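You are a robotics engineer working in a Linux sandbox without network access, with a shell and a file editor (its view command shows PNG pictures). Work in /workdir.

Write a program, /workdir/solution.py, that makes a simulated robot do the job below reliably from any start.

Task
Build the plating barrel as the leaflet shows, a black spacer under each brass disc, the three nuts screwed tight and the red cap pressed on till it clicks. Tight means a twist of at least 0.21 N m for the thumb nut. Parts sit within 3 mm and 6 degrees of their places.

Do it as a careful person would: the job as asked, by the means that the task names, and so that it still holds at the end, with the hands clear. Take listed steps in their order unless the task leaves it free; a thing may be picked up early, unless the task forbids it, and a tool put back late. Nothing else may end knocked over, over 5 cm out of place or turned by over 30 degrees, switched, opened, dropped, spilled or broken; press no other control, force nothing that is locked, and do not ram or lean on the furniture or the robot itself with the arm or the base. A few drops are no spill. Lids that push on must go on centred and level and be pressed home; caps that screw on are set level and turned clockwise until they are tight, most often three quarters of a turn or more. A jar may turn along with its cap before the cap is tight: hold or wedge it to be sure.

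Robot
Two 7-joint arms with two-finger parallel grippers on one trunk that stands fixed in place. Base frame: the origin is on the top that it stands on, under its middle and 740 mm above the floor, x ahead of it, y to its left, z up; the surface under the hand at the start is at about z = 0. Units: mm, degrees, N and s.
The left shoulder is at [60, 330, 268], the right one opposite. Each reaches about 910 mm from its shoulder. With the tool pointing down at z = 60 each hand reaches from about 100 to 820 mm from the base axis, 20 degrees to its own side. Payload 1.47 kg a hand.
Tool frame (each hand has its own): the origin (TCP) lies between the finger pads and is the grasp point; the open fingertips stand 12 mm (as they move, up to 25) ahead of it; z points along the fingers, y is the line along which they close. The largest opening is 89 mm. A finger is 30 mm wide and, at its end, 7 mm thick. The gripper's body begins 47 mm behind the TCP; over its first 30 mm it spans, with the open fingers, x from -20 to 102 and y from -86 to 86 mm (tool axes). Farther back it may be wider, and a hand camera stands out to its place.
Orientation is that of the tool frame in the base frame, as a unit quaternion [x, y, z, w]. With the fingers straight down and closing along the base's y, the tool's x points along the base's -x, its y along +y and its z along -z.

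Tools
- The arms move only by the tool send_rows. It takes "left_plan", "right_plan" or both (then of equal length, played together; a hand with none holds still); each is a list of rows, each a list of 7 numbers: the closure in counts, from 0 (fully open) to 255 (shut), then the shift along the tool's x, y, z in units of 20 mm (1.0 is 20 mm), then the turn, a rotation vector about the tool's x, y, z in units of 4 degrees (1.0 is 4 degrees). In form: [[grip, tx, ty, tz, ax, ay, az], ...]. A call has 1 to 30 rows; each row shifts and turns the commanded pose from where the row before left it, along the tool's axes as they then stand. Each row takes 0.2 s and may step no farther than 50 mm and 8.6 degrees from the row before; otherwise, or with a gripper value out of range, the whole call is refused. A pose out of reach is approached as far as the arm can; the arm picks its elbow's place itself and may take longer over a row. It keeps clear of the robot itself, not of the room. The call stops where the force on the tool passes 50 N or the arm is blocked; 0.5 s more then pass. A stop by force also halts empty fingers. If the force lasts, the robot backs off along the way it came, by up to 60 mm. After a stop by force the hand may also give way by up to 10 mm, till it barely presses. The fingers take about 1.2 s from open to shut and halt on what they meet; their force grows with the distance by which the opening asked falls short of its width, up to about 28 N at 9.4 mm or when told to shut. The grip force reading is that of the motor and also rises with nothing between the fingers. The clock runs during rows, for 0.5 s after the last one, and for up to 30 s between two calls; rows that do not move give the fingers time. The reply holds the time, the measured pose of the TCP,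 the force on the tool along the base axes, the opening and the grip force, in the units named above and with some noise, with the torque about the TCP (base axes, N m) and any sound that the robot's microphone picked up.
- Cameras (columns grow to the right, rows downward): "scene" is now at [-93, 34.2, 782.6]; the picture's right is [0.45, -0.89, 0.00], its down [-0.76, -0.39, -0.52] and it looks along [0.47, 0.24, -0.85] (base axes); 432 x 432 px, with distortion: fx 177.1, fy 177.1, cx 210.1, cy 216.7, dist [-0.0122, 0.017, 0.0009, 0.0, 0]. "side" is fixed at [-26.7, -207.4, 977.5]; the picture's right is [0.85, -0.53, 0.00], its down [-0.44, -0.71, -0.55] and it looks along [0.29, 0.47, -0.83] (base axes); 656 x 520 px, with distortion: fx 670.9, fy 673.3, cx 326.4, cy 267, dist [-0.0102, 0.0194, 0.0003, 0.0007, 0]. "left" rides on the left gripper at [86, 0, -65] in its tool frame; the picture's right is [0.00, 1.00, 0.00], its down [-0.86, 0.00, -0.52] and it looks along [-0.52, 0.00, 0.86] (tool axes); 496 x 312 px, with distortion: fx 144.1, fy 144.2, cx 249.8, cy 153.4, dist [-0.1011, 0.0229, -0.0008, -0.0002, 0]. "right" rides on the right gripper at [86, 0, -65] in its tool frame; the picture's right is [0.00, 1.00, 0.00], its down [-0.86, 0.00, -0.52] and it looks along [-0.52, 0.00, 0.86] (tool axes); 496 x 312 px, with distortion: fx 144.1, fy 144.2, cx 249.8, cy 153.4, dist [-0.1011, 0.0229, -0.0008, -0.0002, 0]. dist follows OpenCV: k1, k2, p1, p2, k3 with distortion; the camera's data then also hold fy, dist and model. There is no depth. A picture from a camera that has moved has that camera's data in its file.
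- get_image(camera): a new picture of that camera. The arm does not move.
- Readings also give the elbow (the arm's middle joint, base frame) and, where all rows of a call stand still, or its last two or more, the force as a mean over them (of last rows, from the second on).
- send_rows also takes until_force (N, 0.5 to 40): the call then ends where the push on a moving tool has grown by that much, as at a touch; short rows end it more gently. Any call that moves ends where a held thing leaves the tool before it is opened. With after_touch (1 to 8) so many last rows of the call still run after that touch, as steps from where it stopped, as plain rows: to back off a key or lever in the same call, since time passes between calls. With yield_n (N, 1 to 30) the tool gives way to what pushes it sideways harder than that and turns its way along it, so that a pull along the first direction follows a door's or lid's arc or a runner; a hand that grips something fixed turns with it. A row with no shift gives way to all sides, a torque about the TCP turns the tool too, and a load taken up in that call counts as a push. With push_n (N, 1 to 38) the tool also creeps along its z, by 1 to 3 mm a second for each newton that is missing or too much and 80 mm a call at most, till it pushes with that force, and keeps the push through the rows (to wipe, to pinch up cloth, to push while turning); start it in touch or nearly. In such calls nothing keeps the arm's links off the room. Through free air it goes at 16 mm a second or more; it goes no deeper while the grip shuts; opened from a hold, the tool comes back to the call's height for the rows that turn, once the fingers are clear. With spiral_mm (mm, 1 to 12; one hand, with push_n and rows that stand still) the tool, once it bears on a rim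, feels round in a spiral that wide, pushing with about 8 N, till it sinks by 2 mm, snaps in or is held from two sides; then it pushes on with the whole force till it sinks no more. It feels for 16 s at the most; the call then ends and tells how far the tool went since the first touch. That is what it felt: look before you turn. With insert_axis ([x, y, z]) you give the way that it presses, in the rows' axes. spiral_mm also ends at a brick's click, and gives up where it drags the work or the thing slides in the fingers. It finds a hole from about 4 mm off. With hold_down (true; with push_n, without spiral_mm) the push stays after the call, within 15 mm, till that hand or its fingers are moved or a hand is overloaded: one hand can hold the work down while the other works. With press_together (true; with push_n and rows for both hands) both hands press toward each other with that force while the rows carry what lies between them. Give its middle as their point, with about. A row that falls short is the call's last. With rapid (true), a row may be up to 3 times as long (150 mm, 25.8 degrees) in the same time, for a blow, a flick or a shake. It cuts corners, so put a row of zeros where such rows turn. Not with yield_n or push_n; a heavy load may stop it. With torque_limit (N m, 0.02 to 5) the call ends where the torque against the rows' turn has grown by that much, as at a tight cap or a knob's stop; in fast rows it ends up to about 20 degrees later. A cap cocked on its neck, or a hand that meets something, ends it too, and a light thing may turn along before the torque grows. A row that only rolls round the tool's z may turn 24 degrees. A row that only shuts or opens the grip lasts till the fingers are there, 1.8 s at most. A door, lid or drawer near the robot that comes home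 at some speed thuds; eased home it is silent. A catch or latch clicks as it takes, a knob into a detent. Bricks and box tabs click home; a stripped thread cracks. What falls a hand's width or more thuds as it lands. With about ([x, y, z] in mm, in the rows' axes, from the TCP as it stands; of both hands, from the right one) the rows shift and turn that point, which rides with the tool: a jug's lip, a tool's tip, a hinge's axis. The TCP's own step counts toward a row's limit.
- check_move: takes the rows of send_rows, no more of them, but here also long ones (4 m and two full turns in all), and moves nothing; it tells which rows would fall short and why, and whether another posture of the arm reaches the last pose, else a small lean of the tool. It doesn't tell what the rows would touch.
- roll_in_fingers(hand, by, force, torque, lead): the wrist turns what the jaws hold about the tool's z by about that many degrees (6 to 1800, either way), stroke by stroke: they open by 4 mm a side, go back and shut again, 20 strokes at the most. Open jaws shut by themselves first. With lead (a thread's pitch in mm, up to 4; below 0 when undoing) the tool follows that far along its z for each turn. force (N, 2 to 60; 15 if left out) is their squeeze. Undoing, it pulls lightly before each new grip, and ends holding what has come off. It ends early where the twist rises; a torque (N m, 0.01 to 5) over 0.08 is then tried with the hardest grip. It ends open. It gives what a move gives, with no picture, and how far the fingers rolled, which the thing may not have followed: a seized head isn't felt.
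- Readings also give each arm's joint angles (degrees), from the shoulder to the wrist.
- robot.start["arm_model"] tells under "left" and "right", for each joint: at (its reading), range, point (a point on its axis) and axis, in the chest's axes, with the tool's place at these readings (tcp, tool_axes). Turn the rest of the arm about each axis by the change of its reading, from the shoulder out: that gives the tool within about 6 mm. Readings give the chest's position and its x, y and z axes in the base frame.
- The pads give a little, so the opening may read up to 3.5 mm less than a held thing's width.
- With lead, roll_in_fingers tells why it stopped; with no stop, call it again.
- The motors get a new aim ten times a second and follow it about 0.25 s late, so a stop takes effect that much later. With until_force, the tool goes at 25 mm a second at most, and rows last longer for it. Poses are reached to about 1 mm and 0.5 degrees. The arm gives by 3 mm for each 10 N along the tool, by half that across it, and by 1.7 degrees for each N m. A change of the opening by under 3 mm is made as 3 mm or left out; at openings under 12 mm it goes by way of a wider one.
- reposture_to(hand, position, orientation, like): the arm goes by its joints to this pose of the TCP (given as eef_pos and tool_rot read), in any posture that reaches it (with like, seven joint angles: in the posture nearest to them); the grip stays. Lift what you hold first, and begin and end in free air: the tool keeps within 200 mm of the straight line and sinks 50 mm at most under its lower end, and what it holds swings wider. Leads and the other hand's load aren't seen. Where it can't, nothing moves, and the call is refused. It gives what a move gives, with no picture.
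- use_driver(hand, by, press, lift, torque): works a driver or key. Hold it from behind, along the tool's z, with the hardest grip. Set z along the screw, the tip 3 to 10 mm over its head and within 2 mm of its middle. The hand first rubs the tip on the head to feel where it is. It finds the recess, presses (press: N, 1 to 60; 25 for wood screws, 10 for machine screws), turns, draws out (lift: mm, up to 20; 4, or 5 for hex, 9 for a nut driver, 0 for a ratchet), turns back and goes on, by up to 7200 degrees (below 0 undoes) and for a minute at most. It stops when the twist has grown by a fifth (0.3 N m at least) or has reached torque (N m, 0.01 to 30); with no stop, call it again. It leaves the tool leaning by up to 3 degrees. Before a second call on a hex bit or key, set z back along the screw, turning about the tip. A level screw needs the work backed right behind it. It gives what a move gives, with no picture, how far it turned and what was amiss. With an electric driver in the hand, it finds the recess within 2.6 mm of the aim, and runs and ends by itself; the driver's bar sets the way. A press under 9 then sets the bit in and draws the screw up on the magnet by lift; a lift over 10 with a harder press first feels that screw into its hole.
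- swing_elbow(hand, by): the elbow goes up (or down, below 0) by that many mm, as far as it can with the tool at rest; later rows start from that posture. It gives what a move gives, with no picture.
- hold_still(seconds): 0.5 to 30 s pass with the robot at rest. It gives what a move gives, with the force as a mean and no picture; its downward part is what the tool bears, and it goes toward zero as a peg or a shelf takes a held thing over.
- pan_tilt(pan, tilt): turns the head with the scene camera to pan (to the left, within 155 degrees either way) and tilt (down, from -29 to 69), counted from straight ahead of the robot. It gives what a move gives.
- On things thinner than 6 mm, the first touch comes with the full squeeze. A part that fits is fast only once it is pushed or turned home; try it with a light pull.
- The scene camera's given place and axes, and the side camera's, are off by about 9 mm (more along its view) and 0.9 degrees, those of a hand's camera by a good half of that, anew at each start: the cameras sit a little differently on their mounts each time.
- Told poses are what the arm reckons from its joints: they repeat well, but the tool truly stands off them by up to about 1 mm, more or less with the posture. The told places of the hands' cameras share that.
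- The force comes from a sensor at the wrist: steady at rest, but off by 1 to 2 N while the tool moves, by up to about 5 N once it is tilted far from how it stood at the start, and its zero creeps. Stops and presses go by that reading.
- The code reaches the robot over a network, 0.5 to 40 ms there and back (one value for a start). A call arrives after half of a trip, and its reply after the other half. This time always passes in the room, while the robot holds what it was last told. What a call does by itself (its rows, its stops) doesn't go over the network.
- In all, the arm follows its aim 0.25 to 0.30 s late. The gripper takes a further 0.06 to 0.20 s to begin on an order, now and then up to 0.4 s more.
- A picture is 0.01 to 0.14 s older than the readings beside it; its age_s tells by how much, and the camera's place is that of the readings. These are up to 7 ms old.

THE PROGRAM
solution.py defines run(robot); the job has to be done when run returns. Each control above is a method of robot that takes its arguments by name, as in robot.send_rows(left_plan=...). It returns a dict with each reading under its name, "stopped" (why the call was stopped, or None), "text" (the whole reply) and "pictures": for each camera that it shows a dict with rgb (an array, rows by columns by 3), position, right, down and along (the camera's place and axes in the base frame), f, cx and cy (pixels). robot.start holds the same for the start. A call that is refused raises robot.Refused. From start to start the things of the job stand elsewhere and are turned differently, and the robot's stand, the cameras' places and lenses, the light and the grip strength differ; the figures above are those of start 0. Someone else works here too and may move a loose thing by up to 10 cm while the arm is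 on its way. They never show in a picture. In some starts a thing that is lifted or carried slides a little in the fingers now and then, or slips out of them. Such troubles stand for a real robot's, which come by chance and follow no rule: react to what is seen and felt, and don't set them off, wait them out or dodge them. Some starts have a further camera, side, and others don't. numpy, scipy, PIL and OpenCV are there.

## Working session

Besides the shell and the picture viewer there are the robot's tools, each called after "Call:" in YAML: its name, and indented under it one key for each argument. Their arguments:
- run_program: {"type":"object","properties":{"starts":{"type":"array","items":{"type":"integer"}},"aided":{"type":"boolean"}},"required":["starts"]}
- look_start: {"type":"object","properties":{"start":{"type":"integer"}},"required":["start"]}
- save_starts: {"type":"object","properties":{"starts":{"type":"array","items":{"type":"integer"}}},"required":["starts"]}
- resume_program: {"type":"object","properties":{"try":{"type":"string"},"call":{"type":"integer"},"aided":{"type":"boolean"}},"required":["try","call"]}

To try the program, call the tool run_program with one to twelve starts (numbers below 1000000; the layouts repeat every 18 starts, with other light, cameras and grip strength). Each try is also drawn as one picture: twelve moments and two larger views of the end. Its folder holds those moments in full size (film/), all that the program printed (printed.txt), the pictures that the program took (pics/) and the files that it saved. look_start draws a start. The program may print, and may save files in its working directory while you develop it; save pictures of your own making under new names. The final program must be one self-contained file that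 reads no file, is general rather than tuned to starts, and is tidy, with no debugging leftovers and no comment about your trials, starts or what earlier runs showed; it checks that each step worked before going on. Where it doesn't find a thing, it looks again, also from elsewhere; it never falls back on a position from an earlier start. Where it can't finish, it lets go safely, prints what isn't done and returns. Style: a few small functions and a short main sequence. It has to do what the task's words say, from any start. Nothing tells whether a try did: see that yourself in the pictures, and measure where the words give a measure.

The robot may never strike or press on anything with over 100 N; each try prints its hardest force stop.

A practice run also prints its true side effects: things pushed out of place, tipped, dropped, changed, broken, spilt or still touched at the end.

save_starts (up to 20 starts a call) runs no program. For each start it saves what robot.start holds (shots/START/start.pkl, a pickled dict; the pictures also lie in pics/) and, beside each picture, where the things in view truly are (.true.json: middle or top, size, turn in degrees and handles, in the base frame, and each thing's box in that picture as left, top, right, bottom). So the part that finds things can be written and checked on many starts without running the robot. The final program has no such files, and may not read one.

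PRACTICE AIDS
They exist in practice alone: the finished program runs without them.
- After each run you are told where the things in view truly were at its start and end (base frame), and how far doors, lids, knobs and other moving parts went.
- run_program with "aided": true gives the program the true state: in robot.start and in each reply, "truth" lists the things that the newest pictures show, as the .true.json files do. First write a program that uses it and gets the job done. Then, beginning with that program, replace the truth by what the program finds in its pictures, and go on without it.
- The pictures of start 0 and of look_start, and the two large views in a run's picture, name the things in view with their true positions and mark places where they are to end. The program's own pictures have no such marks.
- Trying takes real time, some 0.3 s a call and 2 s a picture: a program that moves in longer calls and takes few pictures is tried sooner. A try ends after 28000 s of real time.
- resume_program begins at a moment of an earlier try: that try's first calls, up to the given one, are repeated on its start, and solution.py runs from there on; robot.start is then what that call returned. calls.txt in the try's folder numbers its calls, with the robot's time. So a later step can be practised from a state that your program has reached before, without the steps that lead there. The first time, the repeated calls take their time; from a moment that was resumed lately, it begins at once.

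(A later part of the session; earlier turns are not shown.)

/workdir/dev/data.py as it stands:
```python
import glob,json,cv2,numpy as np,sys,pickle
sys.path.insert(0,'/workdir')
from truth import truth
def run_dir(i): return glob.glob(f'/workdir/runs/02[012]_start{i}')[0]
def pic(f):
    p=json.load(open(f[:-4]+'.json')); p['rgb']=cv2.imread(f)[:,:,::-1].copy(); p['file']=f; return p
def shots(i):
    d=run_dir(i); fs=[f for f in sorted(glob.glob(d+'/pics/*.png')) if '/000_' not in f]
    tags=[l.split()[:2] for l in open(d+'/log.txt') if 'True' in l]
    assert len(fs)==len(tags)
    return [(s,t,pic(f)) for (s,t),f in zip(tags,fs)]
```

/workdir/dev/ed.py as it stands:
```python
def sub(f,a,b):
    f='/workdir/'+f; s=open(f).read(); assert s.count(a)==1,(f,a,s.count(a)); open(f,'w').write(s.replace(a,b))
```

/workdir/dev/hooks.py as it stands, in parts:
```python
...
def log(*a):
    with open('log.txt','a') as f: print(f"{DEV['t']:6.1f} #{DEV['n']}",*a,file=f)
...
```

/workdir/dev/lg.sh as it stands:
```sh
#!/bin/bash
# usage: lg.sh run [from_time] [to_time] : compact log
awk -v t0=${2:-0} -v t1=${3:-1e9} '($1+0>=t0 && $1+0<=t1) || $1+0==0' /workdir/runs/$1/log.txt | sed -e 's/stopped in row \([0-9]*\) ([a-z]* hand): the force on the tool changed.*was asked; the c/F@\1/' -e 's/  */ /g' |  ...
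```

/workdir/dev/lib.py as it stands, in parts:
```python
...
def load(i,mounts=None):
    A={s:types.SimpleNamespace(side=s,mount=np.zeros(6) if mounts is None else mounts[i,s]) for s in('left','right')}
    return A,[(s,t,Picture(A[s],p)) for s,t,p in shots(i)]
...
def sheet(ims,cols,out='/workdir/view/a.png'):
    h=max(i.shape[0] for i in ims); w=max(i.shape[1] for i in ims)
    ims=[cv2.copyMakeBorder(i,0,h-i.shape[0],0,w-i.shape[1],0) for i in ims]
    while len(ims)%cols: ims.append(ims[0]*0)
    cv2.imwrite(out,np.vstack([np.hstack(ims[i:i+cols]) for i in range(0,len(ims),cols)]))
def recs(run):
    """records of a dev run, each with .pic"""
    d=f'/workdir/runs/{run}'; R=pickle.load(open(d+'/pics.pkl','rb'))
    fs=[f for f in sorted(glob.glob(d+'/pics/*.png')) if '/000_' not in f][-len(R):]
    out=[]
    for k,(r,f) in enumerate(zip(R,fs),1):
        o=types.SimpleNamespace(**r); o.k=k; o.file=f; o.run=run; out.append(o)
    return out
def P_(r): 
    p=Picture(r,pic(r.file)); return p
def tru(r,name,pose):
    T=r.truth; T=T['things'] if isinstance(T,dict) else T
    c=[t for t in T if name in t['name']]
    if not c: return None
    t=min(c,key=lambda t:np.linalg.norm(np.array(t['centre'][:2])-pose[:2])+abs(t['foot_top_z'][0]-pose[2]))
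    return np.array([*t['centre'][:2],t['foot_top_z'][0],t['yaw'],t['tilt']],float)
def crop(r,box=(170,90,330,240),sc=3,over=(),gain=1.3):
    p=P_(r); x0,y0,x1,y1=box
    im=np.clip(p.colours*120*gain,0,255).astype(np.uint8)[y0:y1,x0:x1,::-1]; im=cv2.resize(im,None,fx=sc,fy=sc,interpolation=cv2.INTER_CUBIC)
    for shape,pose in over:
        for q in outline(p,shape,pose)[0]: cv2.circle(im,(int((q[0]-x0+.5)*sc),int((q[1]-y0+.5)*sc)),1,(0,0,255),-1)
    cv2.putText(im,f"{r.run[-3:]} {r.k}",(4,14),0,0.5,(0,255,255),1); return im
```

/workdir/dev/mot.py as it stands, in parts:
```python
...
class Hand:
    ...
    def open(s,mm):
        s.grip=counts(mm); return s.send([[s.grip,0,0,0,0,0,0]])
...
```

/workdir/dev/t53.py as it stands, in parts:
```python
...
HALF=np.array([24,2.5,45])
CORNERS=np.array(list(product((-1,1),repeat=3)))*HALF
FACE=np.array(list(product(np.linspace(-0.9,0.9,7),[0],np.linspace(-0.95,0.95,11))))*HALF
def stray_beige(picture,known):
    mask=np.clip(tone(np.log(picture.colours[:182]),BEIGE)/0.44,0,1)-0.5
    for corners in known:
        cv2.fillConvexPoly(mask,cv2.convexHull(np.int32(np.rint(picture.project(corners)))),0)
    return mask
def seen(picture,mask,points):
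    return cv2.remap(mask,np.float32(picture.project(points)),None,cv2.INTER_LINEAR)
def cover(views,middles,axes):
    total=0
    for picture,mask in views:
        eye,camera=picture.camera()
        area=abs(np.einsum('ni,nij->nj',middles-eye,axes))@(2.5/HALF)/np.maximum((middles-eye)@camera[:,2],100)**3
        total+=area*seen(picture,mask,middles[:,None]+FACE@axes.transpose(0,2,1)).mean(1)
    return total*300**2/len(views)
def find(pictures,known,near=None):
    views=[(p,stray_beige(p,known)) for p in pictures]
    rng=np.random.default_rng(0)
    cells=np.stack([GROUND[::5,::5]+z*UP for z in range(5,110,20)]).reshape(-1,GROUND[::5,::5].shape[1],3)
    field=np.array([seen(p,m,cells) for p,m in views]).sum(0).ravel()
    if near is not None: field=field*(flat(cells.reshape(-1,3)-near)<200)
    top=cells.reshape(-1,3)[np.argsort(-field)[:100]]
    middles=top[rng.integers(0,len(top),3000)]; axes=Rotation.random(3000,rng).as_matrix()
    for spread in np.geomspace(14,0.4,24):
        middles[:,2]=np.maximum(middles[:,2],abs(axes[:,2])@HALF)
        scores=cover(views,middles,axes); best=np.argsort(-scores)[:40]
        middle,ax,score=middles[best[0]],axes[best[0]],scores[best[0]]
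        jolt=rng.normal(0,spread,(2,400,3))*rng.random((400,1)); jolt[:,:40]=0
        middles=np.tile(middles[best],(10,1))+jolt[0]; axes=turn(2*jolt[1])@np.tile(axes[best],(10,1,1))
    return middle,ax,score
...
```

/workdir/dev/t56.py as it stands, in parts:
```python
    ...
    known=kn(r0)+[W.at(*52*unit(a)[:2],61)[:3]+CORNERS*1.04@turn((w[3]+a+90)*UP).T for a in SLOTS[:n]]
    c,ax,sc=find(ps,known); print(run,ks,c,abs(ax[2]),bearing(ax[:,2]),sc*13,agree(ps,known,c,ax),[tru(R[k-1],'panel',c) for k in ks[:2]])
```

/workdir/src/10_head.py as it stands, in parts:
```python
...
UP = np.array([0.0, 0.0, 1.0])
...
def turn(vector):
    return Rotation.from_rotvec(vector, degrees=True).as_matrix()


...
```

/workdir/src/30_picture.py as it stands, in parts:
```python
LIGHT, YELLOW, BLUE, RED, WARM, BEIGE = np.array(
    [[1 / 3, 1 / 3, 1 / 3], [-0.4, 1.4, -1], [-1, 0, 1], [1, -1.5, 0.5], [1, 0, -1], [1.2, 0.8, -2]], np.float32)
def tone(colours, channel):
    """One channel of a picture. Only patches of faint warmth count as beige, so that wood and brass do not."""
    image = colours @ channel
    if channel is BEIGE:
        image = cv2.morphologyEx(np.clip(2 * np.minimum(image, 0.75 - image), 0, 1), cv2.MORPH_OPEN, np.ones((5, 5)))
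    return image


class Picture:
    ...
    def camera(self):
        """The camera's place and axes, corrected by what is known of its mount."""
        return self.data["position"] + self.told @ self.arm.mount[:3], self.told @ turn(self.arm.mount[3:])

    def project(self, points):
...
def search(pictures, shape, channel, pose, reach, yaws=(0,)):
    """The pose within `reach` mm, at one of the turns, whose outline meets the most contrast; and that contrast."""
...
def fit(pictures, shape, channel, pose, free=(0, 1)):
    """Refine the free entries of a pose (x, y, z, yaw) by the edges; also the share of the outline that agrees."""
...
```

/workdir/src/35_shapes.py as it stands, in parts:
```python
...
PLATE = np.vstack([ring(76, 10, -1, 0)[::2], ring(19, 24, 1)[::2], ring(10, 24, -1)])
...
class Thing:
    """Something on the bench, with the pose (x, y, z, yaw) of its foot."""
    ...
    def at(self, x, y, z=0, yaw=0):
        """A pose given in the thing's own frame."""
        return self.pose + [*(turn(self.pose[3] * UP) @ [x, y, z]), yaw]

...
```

View /workdir/view/a.png

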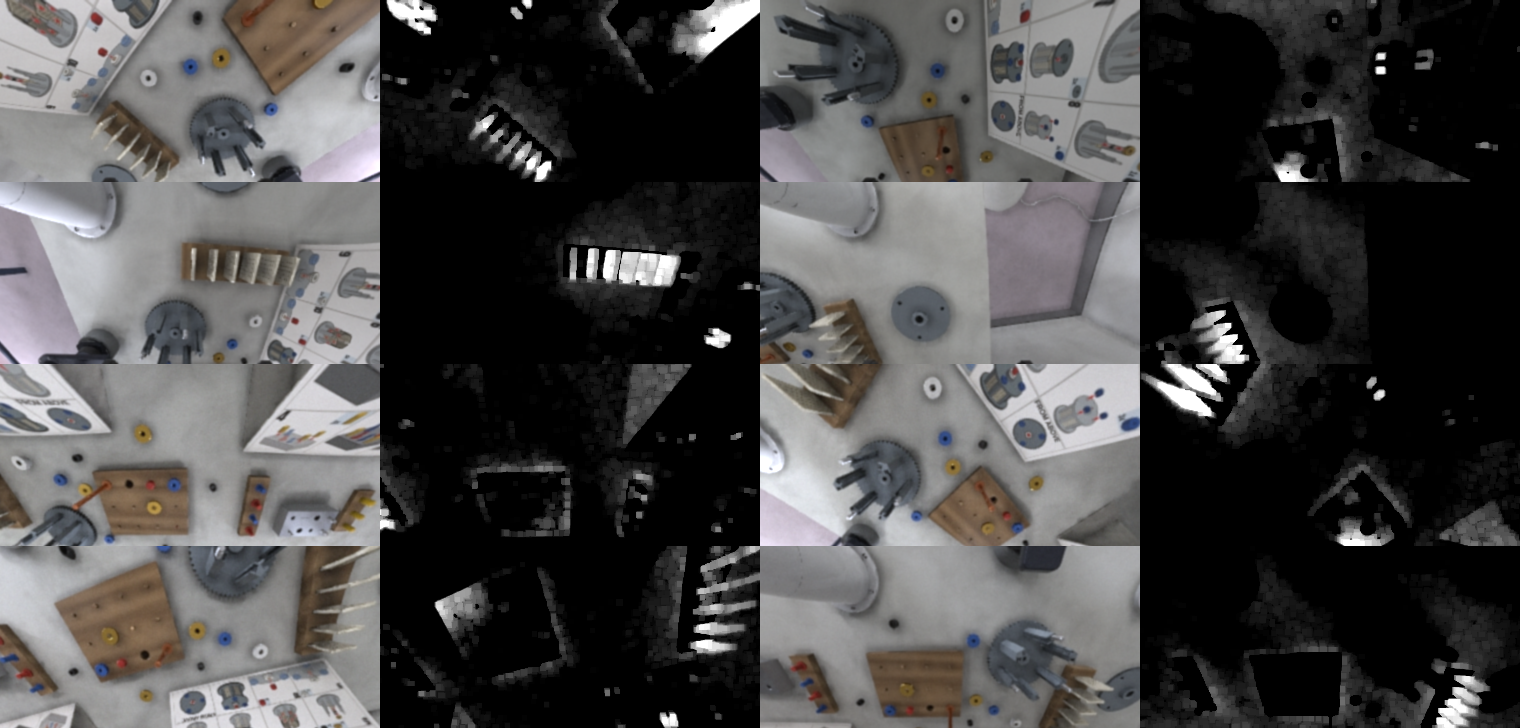

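```bash
cd /workdir; cat > dev/t58.py <<'EOF'
from t53 import *
for run in [f'040_start{s}' for s in (20,21,22,24,25,26,27,29,31,33,34,36)]:
    R=recs(run)
    for r in R[:20]: r.mount=[q.mount for q in R if q.side==r.side][-1]
    tray=Thing('tray',[p for n,p in R[20].things if n=='tray'][0]); pans=[p for n,p in R[20].things if n=='panel']
    A=[];B=[]
    for r in R[:10]:
        p=P_(r); m=stray_beige(p,[]); L=np.log(p.colours[:182])
        t=np.zeros(m.shape,np.uint8); cv2.fillConvexPoly(t,np.int32(p.project(np.array([tray.at(x,y,18)[:3] for x,y in((-100,-80),(100,-80),(100,80),(-100,80))]))),1)
        q=np.zeros(m.shape,np.uint8)
        for pose in pans: cv2.fillConvexPoly(q,cv2.convexHull(np.int32(p.project(pose[:3]+(CORNERS*[0.8,1,0.6]+[0,0,55])@turn(pose[3]*UP).T))),1)
        A.append(L[(t>0)&(m>0.1)]);B.append(L[(q>0)&(m>0.1)])
    A=np.vstack(A);B=np.vstack(B)
    f=lambda X:' '.join(str(np.percentile(v,[10,50,90]).round(2)) for v in (X[:,0]-X[:,1],X[:,1]-X[:,2],X.mean(1))) if len(X) else ''
    print(run[-2:],'tray',len(A),f(A),'| panel',f(B))
for s in (0,1,2,3,4,6,7,8,14,15):
    run=f'041_start{s}'; D=pickle.load(open(f'/workdir/runs/{run}/drops.pkl','rb')); R=recs(run); B=[]
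    for name,f_,a,b in D:
        if name=='panel' and 0<f_[2]<40:
            for r in R[a:b]:
                p=P_(r); u=p.project(f_[:3]).astype(int)
                if 3<u[1]<178 and 3<u[0]<490: B.append(np.log(p.colours[u[1]-2:u[1]+3,u[0]-2:u[0]+3]).reshape(-1,3))
    print(s,f(np.vstack(B)))
EOF
python3 dev/t58.py
```

```text
20 tray 400 [0.15 0.17 0.19] [0.11 0.15 0.19] [-0.6  -0.46 -0.34] | panel [0.03 0.05 0.08] [0.06 0.1  0.16] [-0.88 -0.48 -0.02]
21 tray 1397 [0.13 0.17 0.19] [0.07 0.14 0.18] [-0.74 -0.53 -0.38] | panel [0.03 0.05 0.08] [0.08 0.13 0.18] [-0.82 -0.48 -0.11]
22 tray 3128 [0.13 0.17 0.19] [0.08 0.15 0.19] [-0.8  -0.5  -0.32] | panel [0.02 0.04 0.07] [0.06 0.11 0.16] [-0.73 -0.4   0.08]
24 tray 1219 [0.14 0.17 0.19] [0.09 0.16 0.19] [-0.67 -0.52 -0.26] | panel [0.03 0.05 0.08] [0.07 0.11 0.15] [-0.88 -0.5  -0.1 ]
25 tray 3125 [0.14 0.17 0.19] [0.1  0.16 0.19] [-0.68 -0.44 -0.31] | panel [0.03 0.04 0.08] [0.06 0.1  0.15] [-0.92 -0.51 -0.07]
26 tray 183 [0.15 0.18 0.21] [0.1  0.16 0.18] [-0.9  -0.53 -0.34] | panel [0.03 0.04 0.08] [0.06 0.1  0.15] [-0.96 -0.51 -0.06]
27 tray 1340 [0.11 0.15 0.18] [0.06 0.12 0.18] [-0.82 -0.33 -0.13] | panel [0.03 0.04 0.08] [0.07 0.1  0.16] [-0.95 -0.54 -0.18]
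29 tray 3783 [0.15 0.17 0.19] [0.11 0.16 0.19] [-0.59 -0.37 -0.28] | panel [0.03 0.04 0.09] [0.07 0.1  0.15] [-0.87 -0.5  -0.08]
31 tray 48 [0.12 0.16 0.22] [0.12 0.16 0.2 ] [-0.84 -0.58 -0.47] | panel [0.02 0.04 0.08] [0.07 0.11 0.16] [-0.91 -0.61 -0.04]
33 tray 645 [0.14 0.17 0.19] [0.09 0.14 0.18] [-0.5  -0.31 -0.21] | panel [0.02 0.04 0.08] [0.06 0.09 0.15] [-0.84 -0.5  -0.11]
34 tray 2919 [0.15 0.17 0.19] [0.13 0.17 0.19] [-0.55 -0.4  -0.3 ] | panel [0.03 0.05 0.07] [0.07 0.13 0.17] [-0.84 -0.53 -0.07]
36 tray 1007 [0.13 0.16 0.18] [0.08 0.13 0.18] [-0.4  -0.29 -0.16] | panel [0.02 0.04 0.07] [0.07 0.1  0.15] [-0.88 -0.53 -0.15]
0 [0.03 0.04 0.05] [0.07 0.08 0.1 ] [-0.41 -0.17  0.03]
1 [0.02 0.03 0.04] [0.07 0.08 0.1 ] [-0.77 -0.26 -0.09]
2 [0.01 0.03 0.06] [0.06 0.08 0.1 ] [-0.62 -0.15 -0.02]
3 [0.03 0.04 0.04] [0.07 0.08 0.09] [-0.19 -0.07  0.03]
4 [0.02 0.04 0.05] [0.06 0.08 0.09] [-0.73 -0.13 -0.03]
6 [0.03 0.04 0.06] [0.08 0.09 0.11] [-0.24 -0.07  0.14]
7 [0.02 0.04 0.06] [0.07 0.1  0.15] [-0.72 -0.08  0.03]
8 [0.02 0.03 0.04] [0.06 0.08 0.1 ] [-0.49 -0.17 -0.02]
14 [0.03 0.04 0.04] [0.08 0.09 0.09] [-0.15 -0.04  0.01]
15 [0.02 0.04 0.05] [0.06 0.09 0.11] [-0.1  -0.01  0.11]
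```

```bash
cd /workdir; python3 - <<'EOF'
import sys; sys.path.insert(0,'dev')
from ed import sub
sub('dev/t53.py',"    mask=np.clip(tone(np.log(picture.colours[:182]),BEIGE)/0.44,0,1)-0.5\n",
"""    logs=np.log(picture.colours[:182]); warmth=logs@BEIGE
    mask=np.min([warmth/0.22,(0.75-warmth)/0.3,(0.15-logs[...,0]+logs[...,1])/0.08],0)
    mask=cv2.morphologyEx(np.clip(mask,0,1),cv2.MORPH_OPEN,np.ones((3,3)))-0.5
    mask[(mask<0)&(np.ptp(logs,axis=2)>0.12)]/=4
""")
sub('dev/t53.py',"scores=cover(views,middles,axes);","scores=cover(views,middles,axes)*(1-middles[:,2]/1000);")
sub('dev/t56.py',",[tru(R[k-1],'panel',c) for k in ks[:2]])",")")
EOF
python3 dev/t56.py 2>&1 | grep -v -i warn; python3 dev/t53.py | cut -c1-130
```

```text
  return cover(V,c[None],ax[None])[0]/cover([(p,abs(m)) for p,m in V],c[None],ax[None])[0]
040_start20 false [647. 685. 113.] 0.00 nan | slot [-0.  1. 19.] [0.02 0.04 1.  ] 0.78 0.85 | slot [-0.  7. 19.] [0.14 0.05 0.99] 0.34 0.62 | 
040_start21 false [640. 112. 109.] 0.33 0.64 | slot [ 2.  0. 17.] [0.07 0.02 1.  ] 1.02 0.87 | slot [ 3.  9. 25.] [0.31 0.08 0.95] 0.79 0.78 | 
040_start22 false [ 641. -718.   55.] 0.00 1.00 | slot [ 0.  1. 14.] [0.04 0.   1.  ] 0.61 0.83 | slot [ 1.  2. 14.] [0.08 0.03 1.  ] 0.71 0.80 | 
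040_start24 false [250. 260.  51.] 0.04 0.70 | slot [-0. -1. 17.] [0.09 0.01 1.  ] 0.80 0.88 | slot [-1.  4. 26.] [0.22 0.02 0.97] 0.44 0.63 | 
040_start25 false [ 598. -566.   51.] 0.00 0.78 | slot [-1.  1. 12.] [0.02 0.05 1.  ] 0.68 0.88 | slot [-1. -0. 16.] [0.04 0.02 1.  ] 0.59 0.79 | 
040_start26 false [  54. -681.   48.] 0.00 nan | slot [-1. -1. 17.] [0.08 0.08 0.99] 0.94 0.90 | slot [-1.  2. 14.] [0.02 0.   1.  ] 0.48 0.71 | 
040_start27 false [286. 426.  76.] 0.09 0.88 | slot [-2. 10. 12.] [0.77 0.03 0.64] 0.32 0.69 | slot [ 6.  2. 29.] [0.1  0.03 0.99] 0.28 0.64 | 
040_start29 false [-101.  506.   32.] 0.00 nan | slot [ 1.  0. 10.] [0.08 0.05 1.  ] 0.56 0.80 | slot [-3.  1. 21.] [0.03 0.02 1.  ] 0.65 0.81 | 
040_start31 false [ 653. -257.   39.] 0.07 0.51 | slot [-0. -0. 14.] [0.06 0.03 1.  ] 0.88 0.80 | slot [0. 3. 8.] [0.05 0.02 1.  ] 0.49 0.75 | 
040_start33 false [ -30. -442.   80.] 0.00 nan | slot [ 1.  1. 18.] [0.04 0.01 1.  ] 0.34 0.83 | slot [-1.  0. 12.] [0.   0.07 1.  ] 0.15 0.63 | 
040_start34 false [171. 228.  53.] 0.08 0.70 | slot [-2. -2. 11.] [0.04 0.01 1.  ] 0.85 0.81 | slot [-2.  3. 11.] [0.04 0.06 1.  ] 0.67 0.68 | 
040_start36 false [290. 449.  51.] 0.03 0.75 | slot [-1.  4. 18.] [0.02 0.05 1.  ] 0.35 0.67 | slot [ 2.  4. 22.] [0.03 0.09 1.  ] 0.44 0.89 | 
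040_start26 [52, 53, 54, 55, 56, 57, 58, 59, 60, 61, 62, 63, 64] [377.99 236.43   4.44] [0.07 1.   0.01] 3.5325074060558306 2.932496086564079 0.8699279972116075
040_start36 [48, 49, 50, 51, 52, 53, 54, 55, 56, 57, 58, 59, 60] [248.78 135.17   2.63] [0. 1. 0.] -6.635632982108972 2.0490827867572774 0.7570949097535398
0 3 [  3 -46  90] err [0.4 1.3 0.7] tilt 90.0 up [0.04 1.   0.  ] ext 7/5 score 0.42 0.3s
0 3 [ 56 154  90] err [-1.5 -1.  -3. ] tilt 89.0 up [0.99 0.1  0.03] ext 51/48 score 0.15 0.3s
0 6 [ 3 31 90] err [ 4.3 -3.6  6.3] tilt 86.0 up [0.14 0.99 0.07] ext 18/5 score 0.05 0.6s
0 3 [  24 -160   67] err [ 69.4 162.4 -17.3] tilt 90.0 up [0.16 0.99 0.01] ext 13/42 score 0.37 0.3s
1 3 [ 24 115  90] err [1.4 5.6 6. ] tilt 87.0 up [0.99 0.11 0.05] ext 53/48 score 0.07 0.3s
1 3 [ 53 -70   0] err [ 0.1  0.5 16.7] tilt 3.0 up [0.04 0.04 1.  ] ext 92/90 score 0.09 0.3s
1 6 [  11 -154   90] err [-39.1  79.7  -8.1] tilt 90.0 up [0.01 1.   0.  ] ext 6/22 score 0.34 0.7s
1 3 [  3 126  90] err [131.   49.9   7.4] tilt 86.0 up [0.15 0.99 0.08] ext 19/5 score 0.39 0.4s
1 3 [   3 -119   90] err [-102.8 -129.8   17.4] tilt 90.0 up [0.67 0.74 0.01] ext 37/5 score 0.16 0.4s
2 3 [  8 -44  90] err [-0.1  2.5 -0.5] tilt 89.0 up [0.16 0.99 0.01] ext 13/16 score 0.35 0.3s
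2 3 [  24 -168   90] err [0.4 1.7 0.2] tilt 90.0 up [1.   0.09 0.  ] ext 48/48 score 0.10 0.3s
2 3 [ 61 -97   0] err [281.8 -19.2  46.4] tilt 56.0 up [0.57 0.6  0.56] ext 81/90 score 0.02 0.3s
2 3 [ 69 -90  17] err [-2.6  1.3 11.4] tilt 21.0 up [0.02 0.36 0.93] ext 87/88 score 0.24 0.3s
2 3 [ 72 -91  28] err [0.7 0.8 4.5] tilt 31.0 up [0.02 0.51 0.86] ext 81/83 score 0.18 0.3s
3 2 [   3 -110   90] err [0.7 4.1 5.2] tilt 84.0 up [0.03 0.99 0.11] ext 16/5 score 0.26 0.2s
3 3 [ 3 98 90] err [2.2 4.1 6.5] tilt 87.0 up [0.14 0.99 0.06] ext 17/5 score 0.30 0.3s
3 6 [  8 -22  90] err [ 0.9  4.5 -0.2] tilt 90.0 up [0.21 0.98 0.01] ext 16/15 score 0.31 0.6s
3 3 [  63 -108   23] err [0.3 0.1 9.5] tilt 20.0 up [0.33 0.06 0.94] ext 101/102 score 0.10 0.3s
3 3 [  53 -107    3] err [ 1.1  2.1 15.4] tilt 5.0 up [0.06 0.06 1.  ] ext 93/90 score 0.07 0.3s
4 3 [ 53 -84   0] err [ 0.5 -0.4 15.8] tilt 5.0 up [0.08 0.02 1.  ] ext 94/90 score 0.09 0.4s
4 3 [ 24 -84  90] err [ 2.2  1.1 11.4] tilt 85.0 up [0.99 0.05 0.09] ext 56/48 score 0.07 0.3s
4 3 [ 8 84 90] err [ 3.1 -1.  -0.5] tilt 88.0 up [0.05 1.   0.03] ext 10/16 score 0.34 0.3s
4 3 [ 53 -84   0] err [-0.   0.3 15.4] tilt 2.0 up [0.03 0.   1.  ] ext 91/90 score 0.07 0.3s
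4 6 [  3 166  90] err [ 0.6 -0.4  1.4] tilt 90.0 up [0.08 1.   0.  ] ext 9/5 score 0.43 0.7s
6 3 [ 61 -85  18] err [ 0.2 -3.8 16.2] tilt 15.0 up [0.27 0.01 0.96] ext 100/100 score 0.08 0.3s
6 3 [ 53 -86   0] err [32.   6.  21.4] tilt 12.0 up [0.2  0.01 0.98] ext 98/90 score 0.07 0.3s
6 3 [ 53 -86   0] err [ -7.6 236.2 -42.5] tilt 90.0 up [0.33 0.94 0.  ] ext 21/90 score 0.09 0.3s
6 6 [  9 -17  90] err [  87.1 -363.2   -5.9] tilt 89.0 up [0.01 1.   0.01] ext 6/18 score 0.40 0.7s
6 3 [ 12 -72  90] err [1.5 1.4 4.5] tilt 87.0 up [0.41 0.91 0.05] ext 29/24 score 0.36 0.3s
7 3 [  3 -82  90] err [1.1 0.3 6.6] tilt 82.0 up [0.04 0.99 0.14] ext 19/5 score 0.28 0.3s
7 3 [27 98 94] err [ 3.6 -2.5  9. ] tilt 73.0 up [0.95 0.12 0.29] ext 72/55 score 0.10 0.4s
7 3 [ 62 -87  19] err [ 0.9 -1.3  9. ] tilt 20.0 up [0.34 0.04 0.94] ext 101/101 score 0.07 0.3s
7 3 [ 53 -87   0] err [103.6 -86.6 -43.7] tilt 89.0 up [0.17 0.98 0.03] ext 16/90 score 0.38 0.4s
8 3 [ 53 -85   2] err [ 327.5 -165.5   54.5] tilt 38.0 up [0.33 0.52 0.79] ext 90/90 score 0.05 0.4s
8 6 [ 24 -94  90] err [  29.7 -189.    47.1] tilt 2.0 up [0.01 0.02 1.  ] ext 91/48 score 0.07 0.7s
8 3 [ 56  94 120] err [-0.8 12.2  0.3] tilt 44.0 up [0.69 0.07 0.72] ext 98/87 score 0.06 0.3s
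8 3 [35  5 90] err [22.7 29.8 22.7] tilt 63.0 up [0.07 0.89 0.45] ext 48/5 score 0.37 0.4s
8 3 [ 39 -91  84] err [-13.9 -47.4  11.3] tilt 45.0 up [0.25 0.66 0.71] ext 79/15 score 0.12 0.3s
14 3 [ 53 -88   0] err [ 0.   1.1 31.9] tilt 6.0 up [0.06 0.09 0.99] ext 93/90 score 0.07 0.3s
14 3 [56  7 90] err [ 2.  -0.8 14.2] tilt 80.0 up [0.92 0.36 0.18] ext 62/48 score 0.10 0.3s
14 3 [ 56 -86  90] err [ 1.3  0.6 12.2] tilt 70.0 up [0.92 0.17 0.35] ext 77/48 score 0.10 0.3s
14 6 [ 61 -76   0] err [-164.6  158.6    2.5] tilt 84.0 up [0.99 0.12 0.11] ext 58/90 score 0.07 0.7s
14 3 [ 35 175  90] err [ 0.8  0.2 12.4] tilt 89.0 up [0.13 0.99 0.02] ext 13/5 score 0.41 0.3s
15 6 [ 13 143  90] err [ 4.5  1.2 -1.7] tilt 84.0 up [0.04 0.99 0.1 ] ext 16/5 score 0.21 0.7s
15 3 [ 9 58 90] err [ 2.1 -0.5 -0.3] tilt 89.0 up [0.21 0.98 0.01] ext 16/17 score 0.33 0.3s
15 3 [ 56 -76  90] err [-1.5 -1.6 -0.9] tilt 80.0 up [0.97 0.16 0.17] ext 63/48 score 0.07 0.3s
15 3 [  35 -163   90] err [ 51.2 100.2 -21.6] tilt 80.0 up [0.14 0.98 0.17] ext 27/5 score 0.34 0.3s
15 3 [  3 158  90] err [-53.5 -99.   31.1] tilt 89.0 up [0.15 0.99 0.01] ext 13/5 score 0.20 0.3s
```

```bash
cd /workdir; python3 - <<'EOF'
import sys; sys.path.insert(0,'dev')
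from ed import sub
sub('dev/t53.py',"def stray_beige","""CELLS = np.array(list(product(*(np.r_[-1, (np.arange(n) + 0.5) * 2 / n - 1, 1] for n in (10, 1, 18)))))
SKIN = CELLS[np.sum(abs(CELLS) == 1, 1) == 1]
def stray_beige""")
sub('dev/t53.py',"""        area=abs(np.einsum('ni,nij->nj',middles-eye,axes))@(2.5/HALF)/np.maximum((middles-eye)@camera[:,2],100)**3
        total+=area*seen(picture,mask,middles[:,None]+FACE@axes.transpose(0,2,1)).mean(1)
""","""        area=np.maximum(np.einsum('ni,nij->nj',eye-middles,axes)@np.trunc(SKIN).T,0)/np.maximum((middles-eye)@camera[:,2:],100)**3
        total+=(area*seen(picture,mask,middles[:,None]+SKIN*HALF@axes.transpose(0,2,1))).sum(1)/180
""")
sub('dev/t53.py',"3000)]; axes=Rotation.random(3000","1500)]; axes=Rotation.random(1500")
EOF
time python3 dev/t56.py 2>&1 | grep -v -i warn; python3 dev/t53.py | cut -c1-130
```

```text
  return cover(V,c[None],ax[None])[0]/cover([(p,abs(m)) for p,m in V],c[None],ax[None])[0]
040_start20 false [630. 686.  74.] 0.00 nan | slot [-1.  1. 18.] [0.01 0.08 1.  ] 0.64 0.81 | slot [ 0.  8. 30.] [0.09 0.03 1.  ] 0.25 0.46 | 
040_start21 false [641. 113. 109.] 0.23 0.65 | slot [ 2.  1. 20.] [0.1  0.03 0.99] 0.81 0.73 | slot [ 1. 11. 26.] [0.29 0.08 0.95] 0.65 0.74 | 
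040_start22 false [ 633. -702.   63.] 0.00 0.81 | slot [ 0.  0. 14.] [0.05 0.02 1.  ] 0.46 0.69 | slot [ 1.  3. 17.] [0.11 0.04 0.99] 0.51 0.66 | 
040_start24 false [249. 257.  51.] 0.03 0.66 | slot [-0. -1. 21.] [0.04 0.03 1.  ] 0.68 0.82 | slot [-0.  5. 30.] [0.15 0.   0.99] 0.35 0.57 | 
040_start25 false [ 600. -569.   45.] 0.00 0.74 | slot [0. 2. 7.] [0.02 0.04 1.  ] 0.52 0.79 | slot [-1.  0. 10.] [0.04 0.02 1.  ] 0.43 0.67 | 
040_start26 false [  41. -645.   52.] 0.00 nan | slot [-1. -2. 19.] [0.09 0.1  0.99] 0.75 0.82 | slot [ 2.  0. 21.] [0.03 0.04 1.  ] 0.36 0.55 | 
040_start27 false [291. 424.  70.] 0.06 0.66 | slot [-23.   4.  14.] [0.56 0.76 0.32] 0.29 0.68 | slot [ 6.  5. 24.] [0.29 0.08 0.95] 0.22 0.57 | 
040_start29 false [-80. 531.  33.] 0.00 nan | slot [2. 3. 4.] [0.16 0.04 0.99] 0.43 0.70 | slot [-2. -0. 18.] [0.01 0.03 1.  ] 0.50 0.69 | 
040_start31 false [  46. -675.   70.] 0.00 nan | slot [-0. -0. 11.] [0.03 0.01 1.  ] 0.72 0.76 | slot [-0.  3.  2.] [0.   0.09 1.  ] 0.36 0.65 | 
040_start33 false [ -29. -611.   66.] 0.00 nan | slot [ 1.  1. 22.] [0.02 0.01 1.  ] 0.27 0.70 | slot [-1.  0. 11.] [0.09 0.03 1.  ] 0.12 0.59 | 
040_start34 false [ 607. -655.   45.] 0.01 0.84 | slot [-1.  1. 20.] [0.15 0.   0.99] 0.67 0.69 | slot [-5.  5.  3.] [0.15 0.09 0.98] 0.50 0.62 | 
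040_start36 false [296. 450.  56.] 0.01 0.51 | slot [-2.  3. 20.] [0.05 0.06 1.  ] 0.27 0.57 | slot [-5.  4. 14.] [0.11 0.01 0.99] 0.35 0.85 | 
040_start26 [52, 53, 54, 55, 56, 57, 58, 59, 60, 61, 62, 63, 64] [377.64 236.83   4.62] [0.03 1.   0.03] -176.81119483391416 2.9365792154298695 0.8753325278862667
040_start36 [48, 49, 50, 51, 52, 53, 54, 55, 56, 57, 58, 59, 60] [248.54 134.49   3.36] [0.04 1.   0.  ] -6.776188157207921 1.9941723914020089 0.744238365321428
0 3 [  3 -46  90] err [0.3 1.7 1.2] tilt 90.0 up [0.06 1.   0.  ] ext 8/5 score 0.42 1.6s
0 3 [ 56 154  90] err [-1.8 -0.9 -3.3] tilt 88.0 up [1.   0.04 0.04] ext 52/48 score 0.12 1.6s
0 6 [ 3 31 90] err [ 3.4 -1.7  3.5] tilt 86.0 up [0.02 1.   0.08] ext 13/5 score 0.04 3.1s
0 3 [  24 -160   67] err [ 69.2 162.9 -20.2] tilt 89.0 up [0.   1.   0.02] ext 7/42 score 0.38 1.6s
1 3 [ 24 115  90] err [1.2 0.2 4.2] tilt 89.0 up [0.99 0.14 0.02] ext 50/48 score 0.05 1.6s
1 3 [ 53 -70   0] err [-0.3  0.2 14.1] tilt 4.0 up [0.06 0.04 1.  ] ext 93/90 score 0.07 1.4s
1 6 [  11 -154   90] err [-38.8  79.8  -7.7] tilt 89.0 up [0.01 1.   0.02] ext 7/22 score 0.35 2.7s
1 3 [  3 126  90] err [131.4  49.4   6.1] tilt 90.0 up [0.1  1.   0.01] ext 10/5 score 0.40 1.6s
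1 3 [   3 -119   90] err [ -98.9 -128.8    9.3] tilt 85.0 up [0.24 0.97 0.09] ext 24/5 score 0.12 1.6s
2 3 [  8 -44  90] err [0.1 1.9 0.9] tilt 87.0 up [0.12 0.99 0.06] ext 16/16 score 0.35 1.6s
2 3 [  24 -168   90] err [-0.2  0.2  0.1] tilt 90.0 up [1.   0.03 0.  ] ext 48/48 score 0.08 1.6s
2 3 [ 61 -97   0] err [ 86.  106.9 -14.4] tilt 5.0 up [0.07 0.06 1.  ] ext 93/90 score 0.01 1.6s
2 3 [ 69 -90  17] err [-1.   1.3  0.7] tilt 19.0 up [0.03 0.32 0.95] ext 88/88 score 0.22 1.5s
2 3 [ 72 -91  28] err [ 5.  -0.3 -0. ] tilt 23.0 up [0.01 0.39 0.92] ext 85/83 score 0.12 1.6s
3 2 [   3 -110   90] err [1.2 2.6 1.5] tilt 89.0 up [0.06 1.   0.01] ext 9/5 score 0.26 1.0s
3 3 [ 3 98 90] err [1.5 3.6 2. ] tilt 89.0 up [0.06 1.   0.03] ext 10/5 score 0.30 1.3s
3 6 [  8 -22  90] err [-0.5  2.3 -2. ] tilt 90.0 up [0.14 0.99 0.  ] ext 12/15 score 0.30 2.6s
3 3 [  63 -108   23] err [-0.2 -1.3  9.4] tilt 19.0 up [0.32 0.05 0.95] ext 101/102 score 0.08 1.8s
3 3 [  53 -107    3] err [ 0.8  2.7 19.6] tilt 3.0 up [0.01 0.05 1.  ] ext 91/90 score 0.06 1.9s
4 3 [ 53 -84   0] err [ 0.5 -1.3 16. ] tilt 1.0 up [0.01 0.01 1.  ] ext 91/90 score 0.07 1.8s
4 3 [ 24 -84  90] err [1.8 2.1 5.2] tilt 89.0 up [1.   0.05 0.03] ext 50/48 score 0.05 1.9s
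4 3 [ 8 84 90] err [ 3.  -1.8  1. ] tilt 88.0 up [0.2  0.98 0.04] ext 18/16 score 0.35 1.8s
4 3 [ 53 -84   0] err [-0.3 -0.3 11.9] tilt 1.0 up [0.01 0.01 1.  ] ext 91/90 score 0.05 1.9s
4 6 [  3 166  90] err [ 0.3 -0.5  0.2] tilt 90.0 up [0.02 1.   0.  ] ext 6/5 score 0.43 3.6s
6 3 [ 61 -85  18] err [-0.3 -3.3 18. ] tilt 13.0 up [0.23 0.02 0.97] ext 99/100 score 0.06 1.9s
6 3 [ 53 -86   0] err [32.1  5.8 16.8] tilt 1.0 up [0.01 0.   1.  ] ext 91/90 score 0.06 1.9s
6 3 [ 53 -86   0] err [ -7.5 235.7 -41.7] tilt 90.0 up [0.37 0.93 0.  ] ext 22/90 score 0.09 1.8s
6 6 [  9 -17  90] err [  87.2 -363.7   -4.4] tilt 89.0 up [0.02 1.   0.02] ext 7/18 score 0.40 2.5s
6 3 [ 12 -72  90] err [1.8 1.7 1.4] tilt 88.0 up [0.28 0.96 0.04] ext 22/24 score 0.36 1.1s
7 3 [  3 -82  90] err [0.5 0.7 2.2] tilt 87.0 up [0.03 1.   0.05] ext 10/5 score 0.29 1.0s
7 3 [27 98 94] err [ 0.2 -3.5  4.8] tilt 80.0 up [0.97 0.14 0.18] ext 64/55 score 0.08 1.3s
7 3 [ 62 -87  19] err [ 0.3 -3.7 10.3] tilt 17.0 up [0.28 0.04 0.96] ext 100/101 score 0.05 1.3s
7 3 [ 53 -87   0] err [103.1 -87.7 -47.2] tilt 89.0 up [0.08 1.   0.02] ext 11/90 score 0.38 1.4s
8 3 [ 53 -85   2] err [ 332.3 -183.9   66.2] tilt 57.0 up [0.79 0.27 0.55] ext 89/90 score 0.05 1.6s
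8 6 [ 24 -94  90] err [  29.1 -186.2   44. ] tilt 13.0 up [0.23 0.02 0.97] ext 99/48 score 0.05 3.2s
8 3 [ 56  94 120] err [-0.9  9.6 -3.4] tilt 34.0 up [0.56 0.06 0.83] ext 102/87 score 0.04 1.7s
8 3 [35  5 90] err [19.9 31.2 14.9] tilt 78.0 up [0.01 0.98 0.21] ext 25/5 score 0.37 1.6s
8 3 [ 39 -91  84] err [-14.5 -44.3  12.5] tilt 50.0 up [0.24 0.73 0.64] ext 73/15 score 0.12 1.6s
14 3 [ 53 -88   0] err [ 0.4  0.5 24.1] tilt 5.0 up [0.07 0.06 1.  ] ext 93/90 score 0.06 1.6s
14 3 [56  7 90] err [ 0.2 -1.7  8.3] tilt 85.0 up [1.   0.01 0.08] ext 55/48 score 0.08 1.6s
14 3 [ 56 -86  90] err [ 2.6  1.1 -0. ] tilt 86.0 up [0.99 0.15 0.07] ext 54/48 score 0.08 1.3s
14 6 [ 61 -76   0] err [282.6  33.8  60.4] tilt 85.0 up [0.38 0.92 0.09] ext 31/90 score 0.03 2.1s
14 3 [ 35 175  90] err [ 2.1  0.4 10.9] tilt 82.0 up [0.12 0.98 0.13] ext 23/5 score 0.42 1.1s
15 6 [ 13 143  90] err [ 4.5  1.2 -3. ] tilt 87.0 up [0.13 0.99 0.06] ext 16/5 score 0.21 2.1s
15 3 [ 9 58 90] err [ 2.2  0.4 -1.9] tilt 87.0 up [0.04 1.   0.06] ext 12/17 score 0.33 1.2s
15 3 [ 56 -76  90] err [-1.1  0.1  4. ] tilt 85.0 up [1.   0.01 0.09] ext 56/48 score 0.05 1.1s
15 3 [  35 -163   90] err [ 51.  100.7 -26.6] tilt 90.0 up [0.16 0.99 0.01] ext 13/5 score 0.34 1.2s
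15 3 [  3 158  90] err [-49.6 -97.6  33.4] tilt 84.0 up [0.16 0.98 0.11] ext 22/5 score 0.21 1.1s
real	2m52.977s
user	3m22.021s
sys	0m8.694s
```

```bash
cd /workdir; cat > dev/t59.py <<'EOF'
from lib import *
import os
def sh(picture,thing,shape):
    pose, score = search([picture], shape, LIGHT, thing.pose, 2)
    return score, fit([picture], shape, LIGHT, pose, (2,))[1]
ims=[]
for run in sorted(glob.glob('/workdir/runs/03[89]*')+glob.glob('/workdir/runs/040*')):
    run=os.path.basename(run); R=recs(run)
    ks=[r.k for r in R if r.tag==['fit_plate','confirm'] or r.tag[-1]=='confirm' and 'fit_plate' in r.tag]
    if not ks: continue
    r=R[ks[0]-1]; w=Thing('wheel',[p for n,p in r.things if n=='wheel'][0]); t=Thing('plate',w.at(0,0,107.5))
    b=[q for q in R[:ks[0]] if q.tag[-1]=='fit_plate'][-1]; c=[q for q in R[:ks[0]] if q.tag[-1]=='confirm'][-2]
    print(run,'on',np.round(sh(P_(r),t,PLATE),2),'off',np.round(sh(P_(b),t,PLATE),2),np.round(sh(P_(c),t,PLATE),2))
    if run[-2:] in('24','33','20','21'): ims.append(crop(r,(120,30,376,230),2,[(PLATE,t.pose)]))
sheet(ims,4)
EOF
python3 dev/t59.py; dev/lg.sh 040_start24 640 2000 170 | grep -v "^ 0.0" | head -40
```

```text
038_start23 on [0.48 0.5 ] off [0.04 0.17] [-0.05  0.16]
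038_start28 on [0.4  0.51] off [0.02 0.22] [-0.03  0.23]
039_start30 on [0.23 0.36] off [0.03 0.13] [-0.01  0.14]
039_start32 on [0.45 0.56] off [0.04 0.19] [0.06 0.17]
039_start35 on [0.32 0.4 ] off [0.04 0.14] [0.01 0.21]
039_start37 on [0.42 0.4 ] off [0.02 0.1 ] [0.04 0.17]
040_start20 on [0.39 0.5 ] off [0.04 0.18] [0.04 0.2 ]
040_start21 on [0.42 0.32] off [0.05 0.17] [-0.03  0.2 ]
040_start24 on [0.31 0.4 ] off [0.05 0.14] [0.02 0.14]
040_start27 on [0.37 0.49] off [0.   0.16] [0.07 0.22]
040_start29 on [0.37 0.47] off [0.04 0.12] [0.01 0.15]
040_start31 on [0.46 0.54] off [0.03 0.22] [0.01 0.19]
040_start33 on [0.34 0.36] off [0.05 0.18] [0.07 0.18]
040_start34 on [0. 0.] off [0. 0.] [0.02 0.05]
 683.2 #494 end cpu 63.763788271
```

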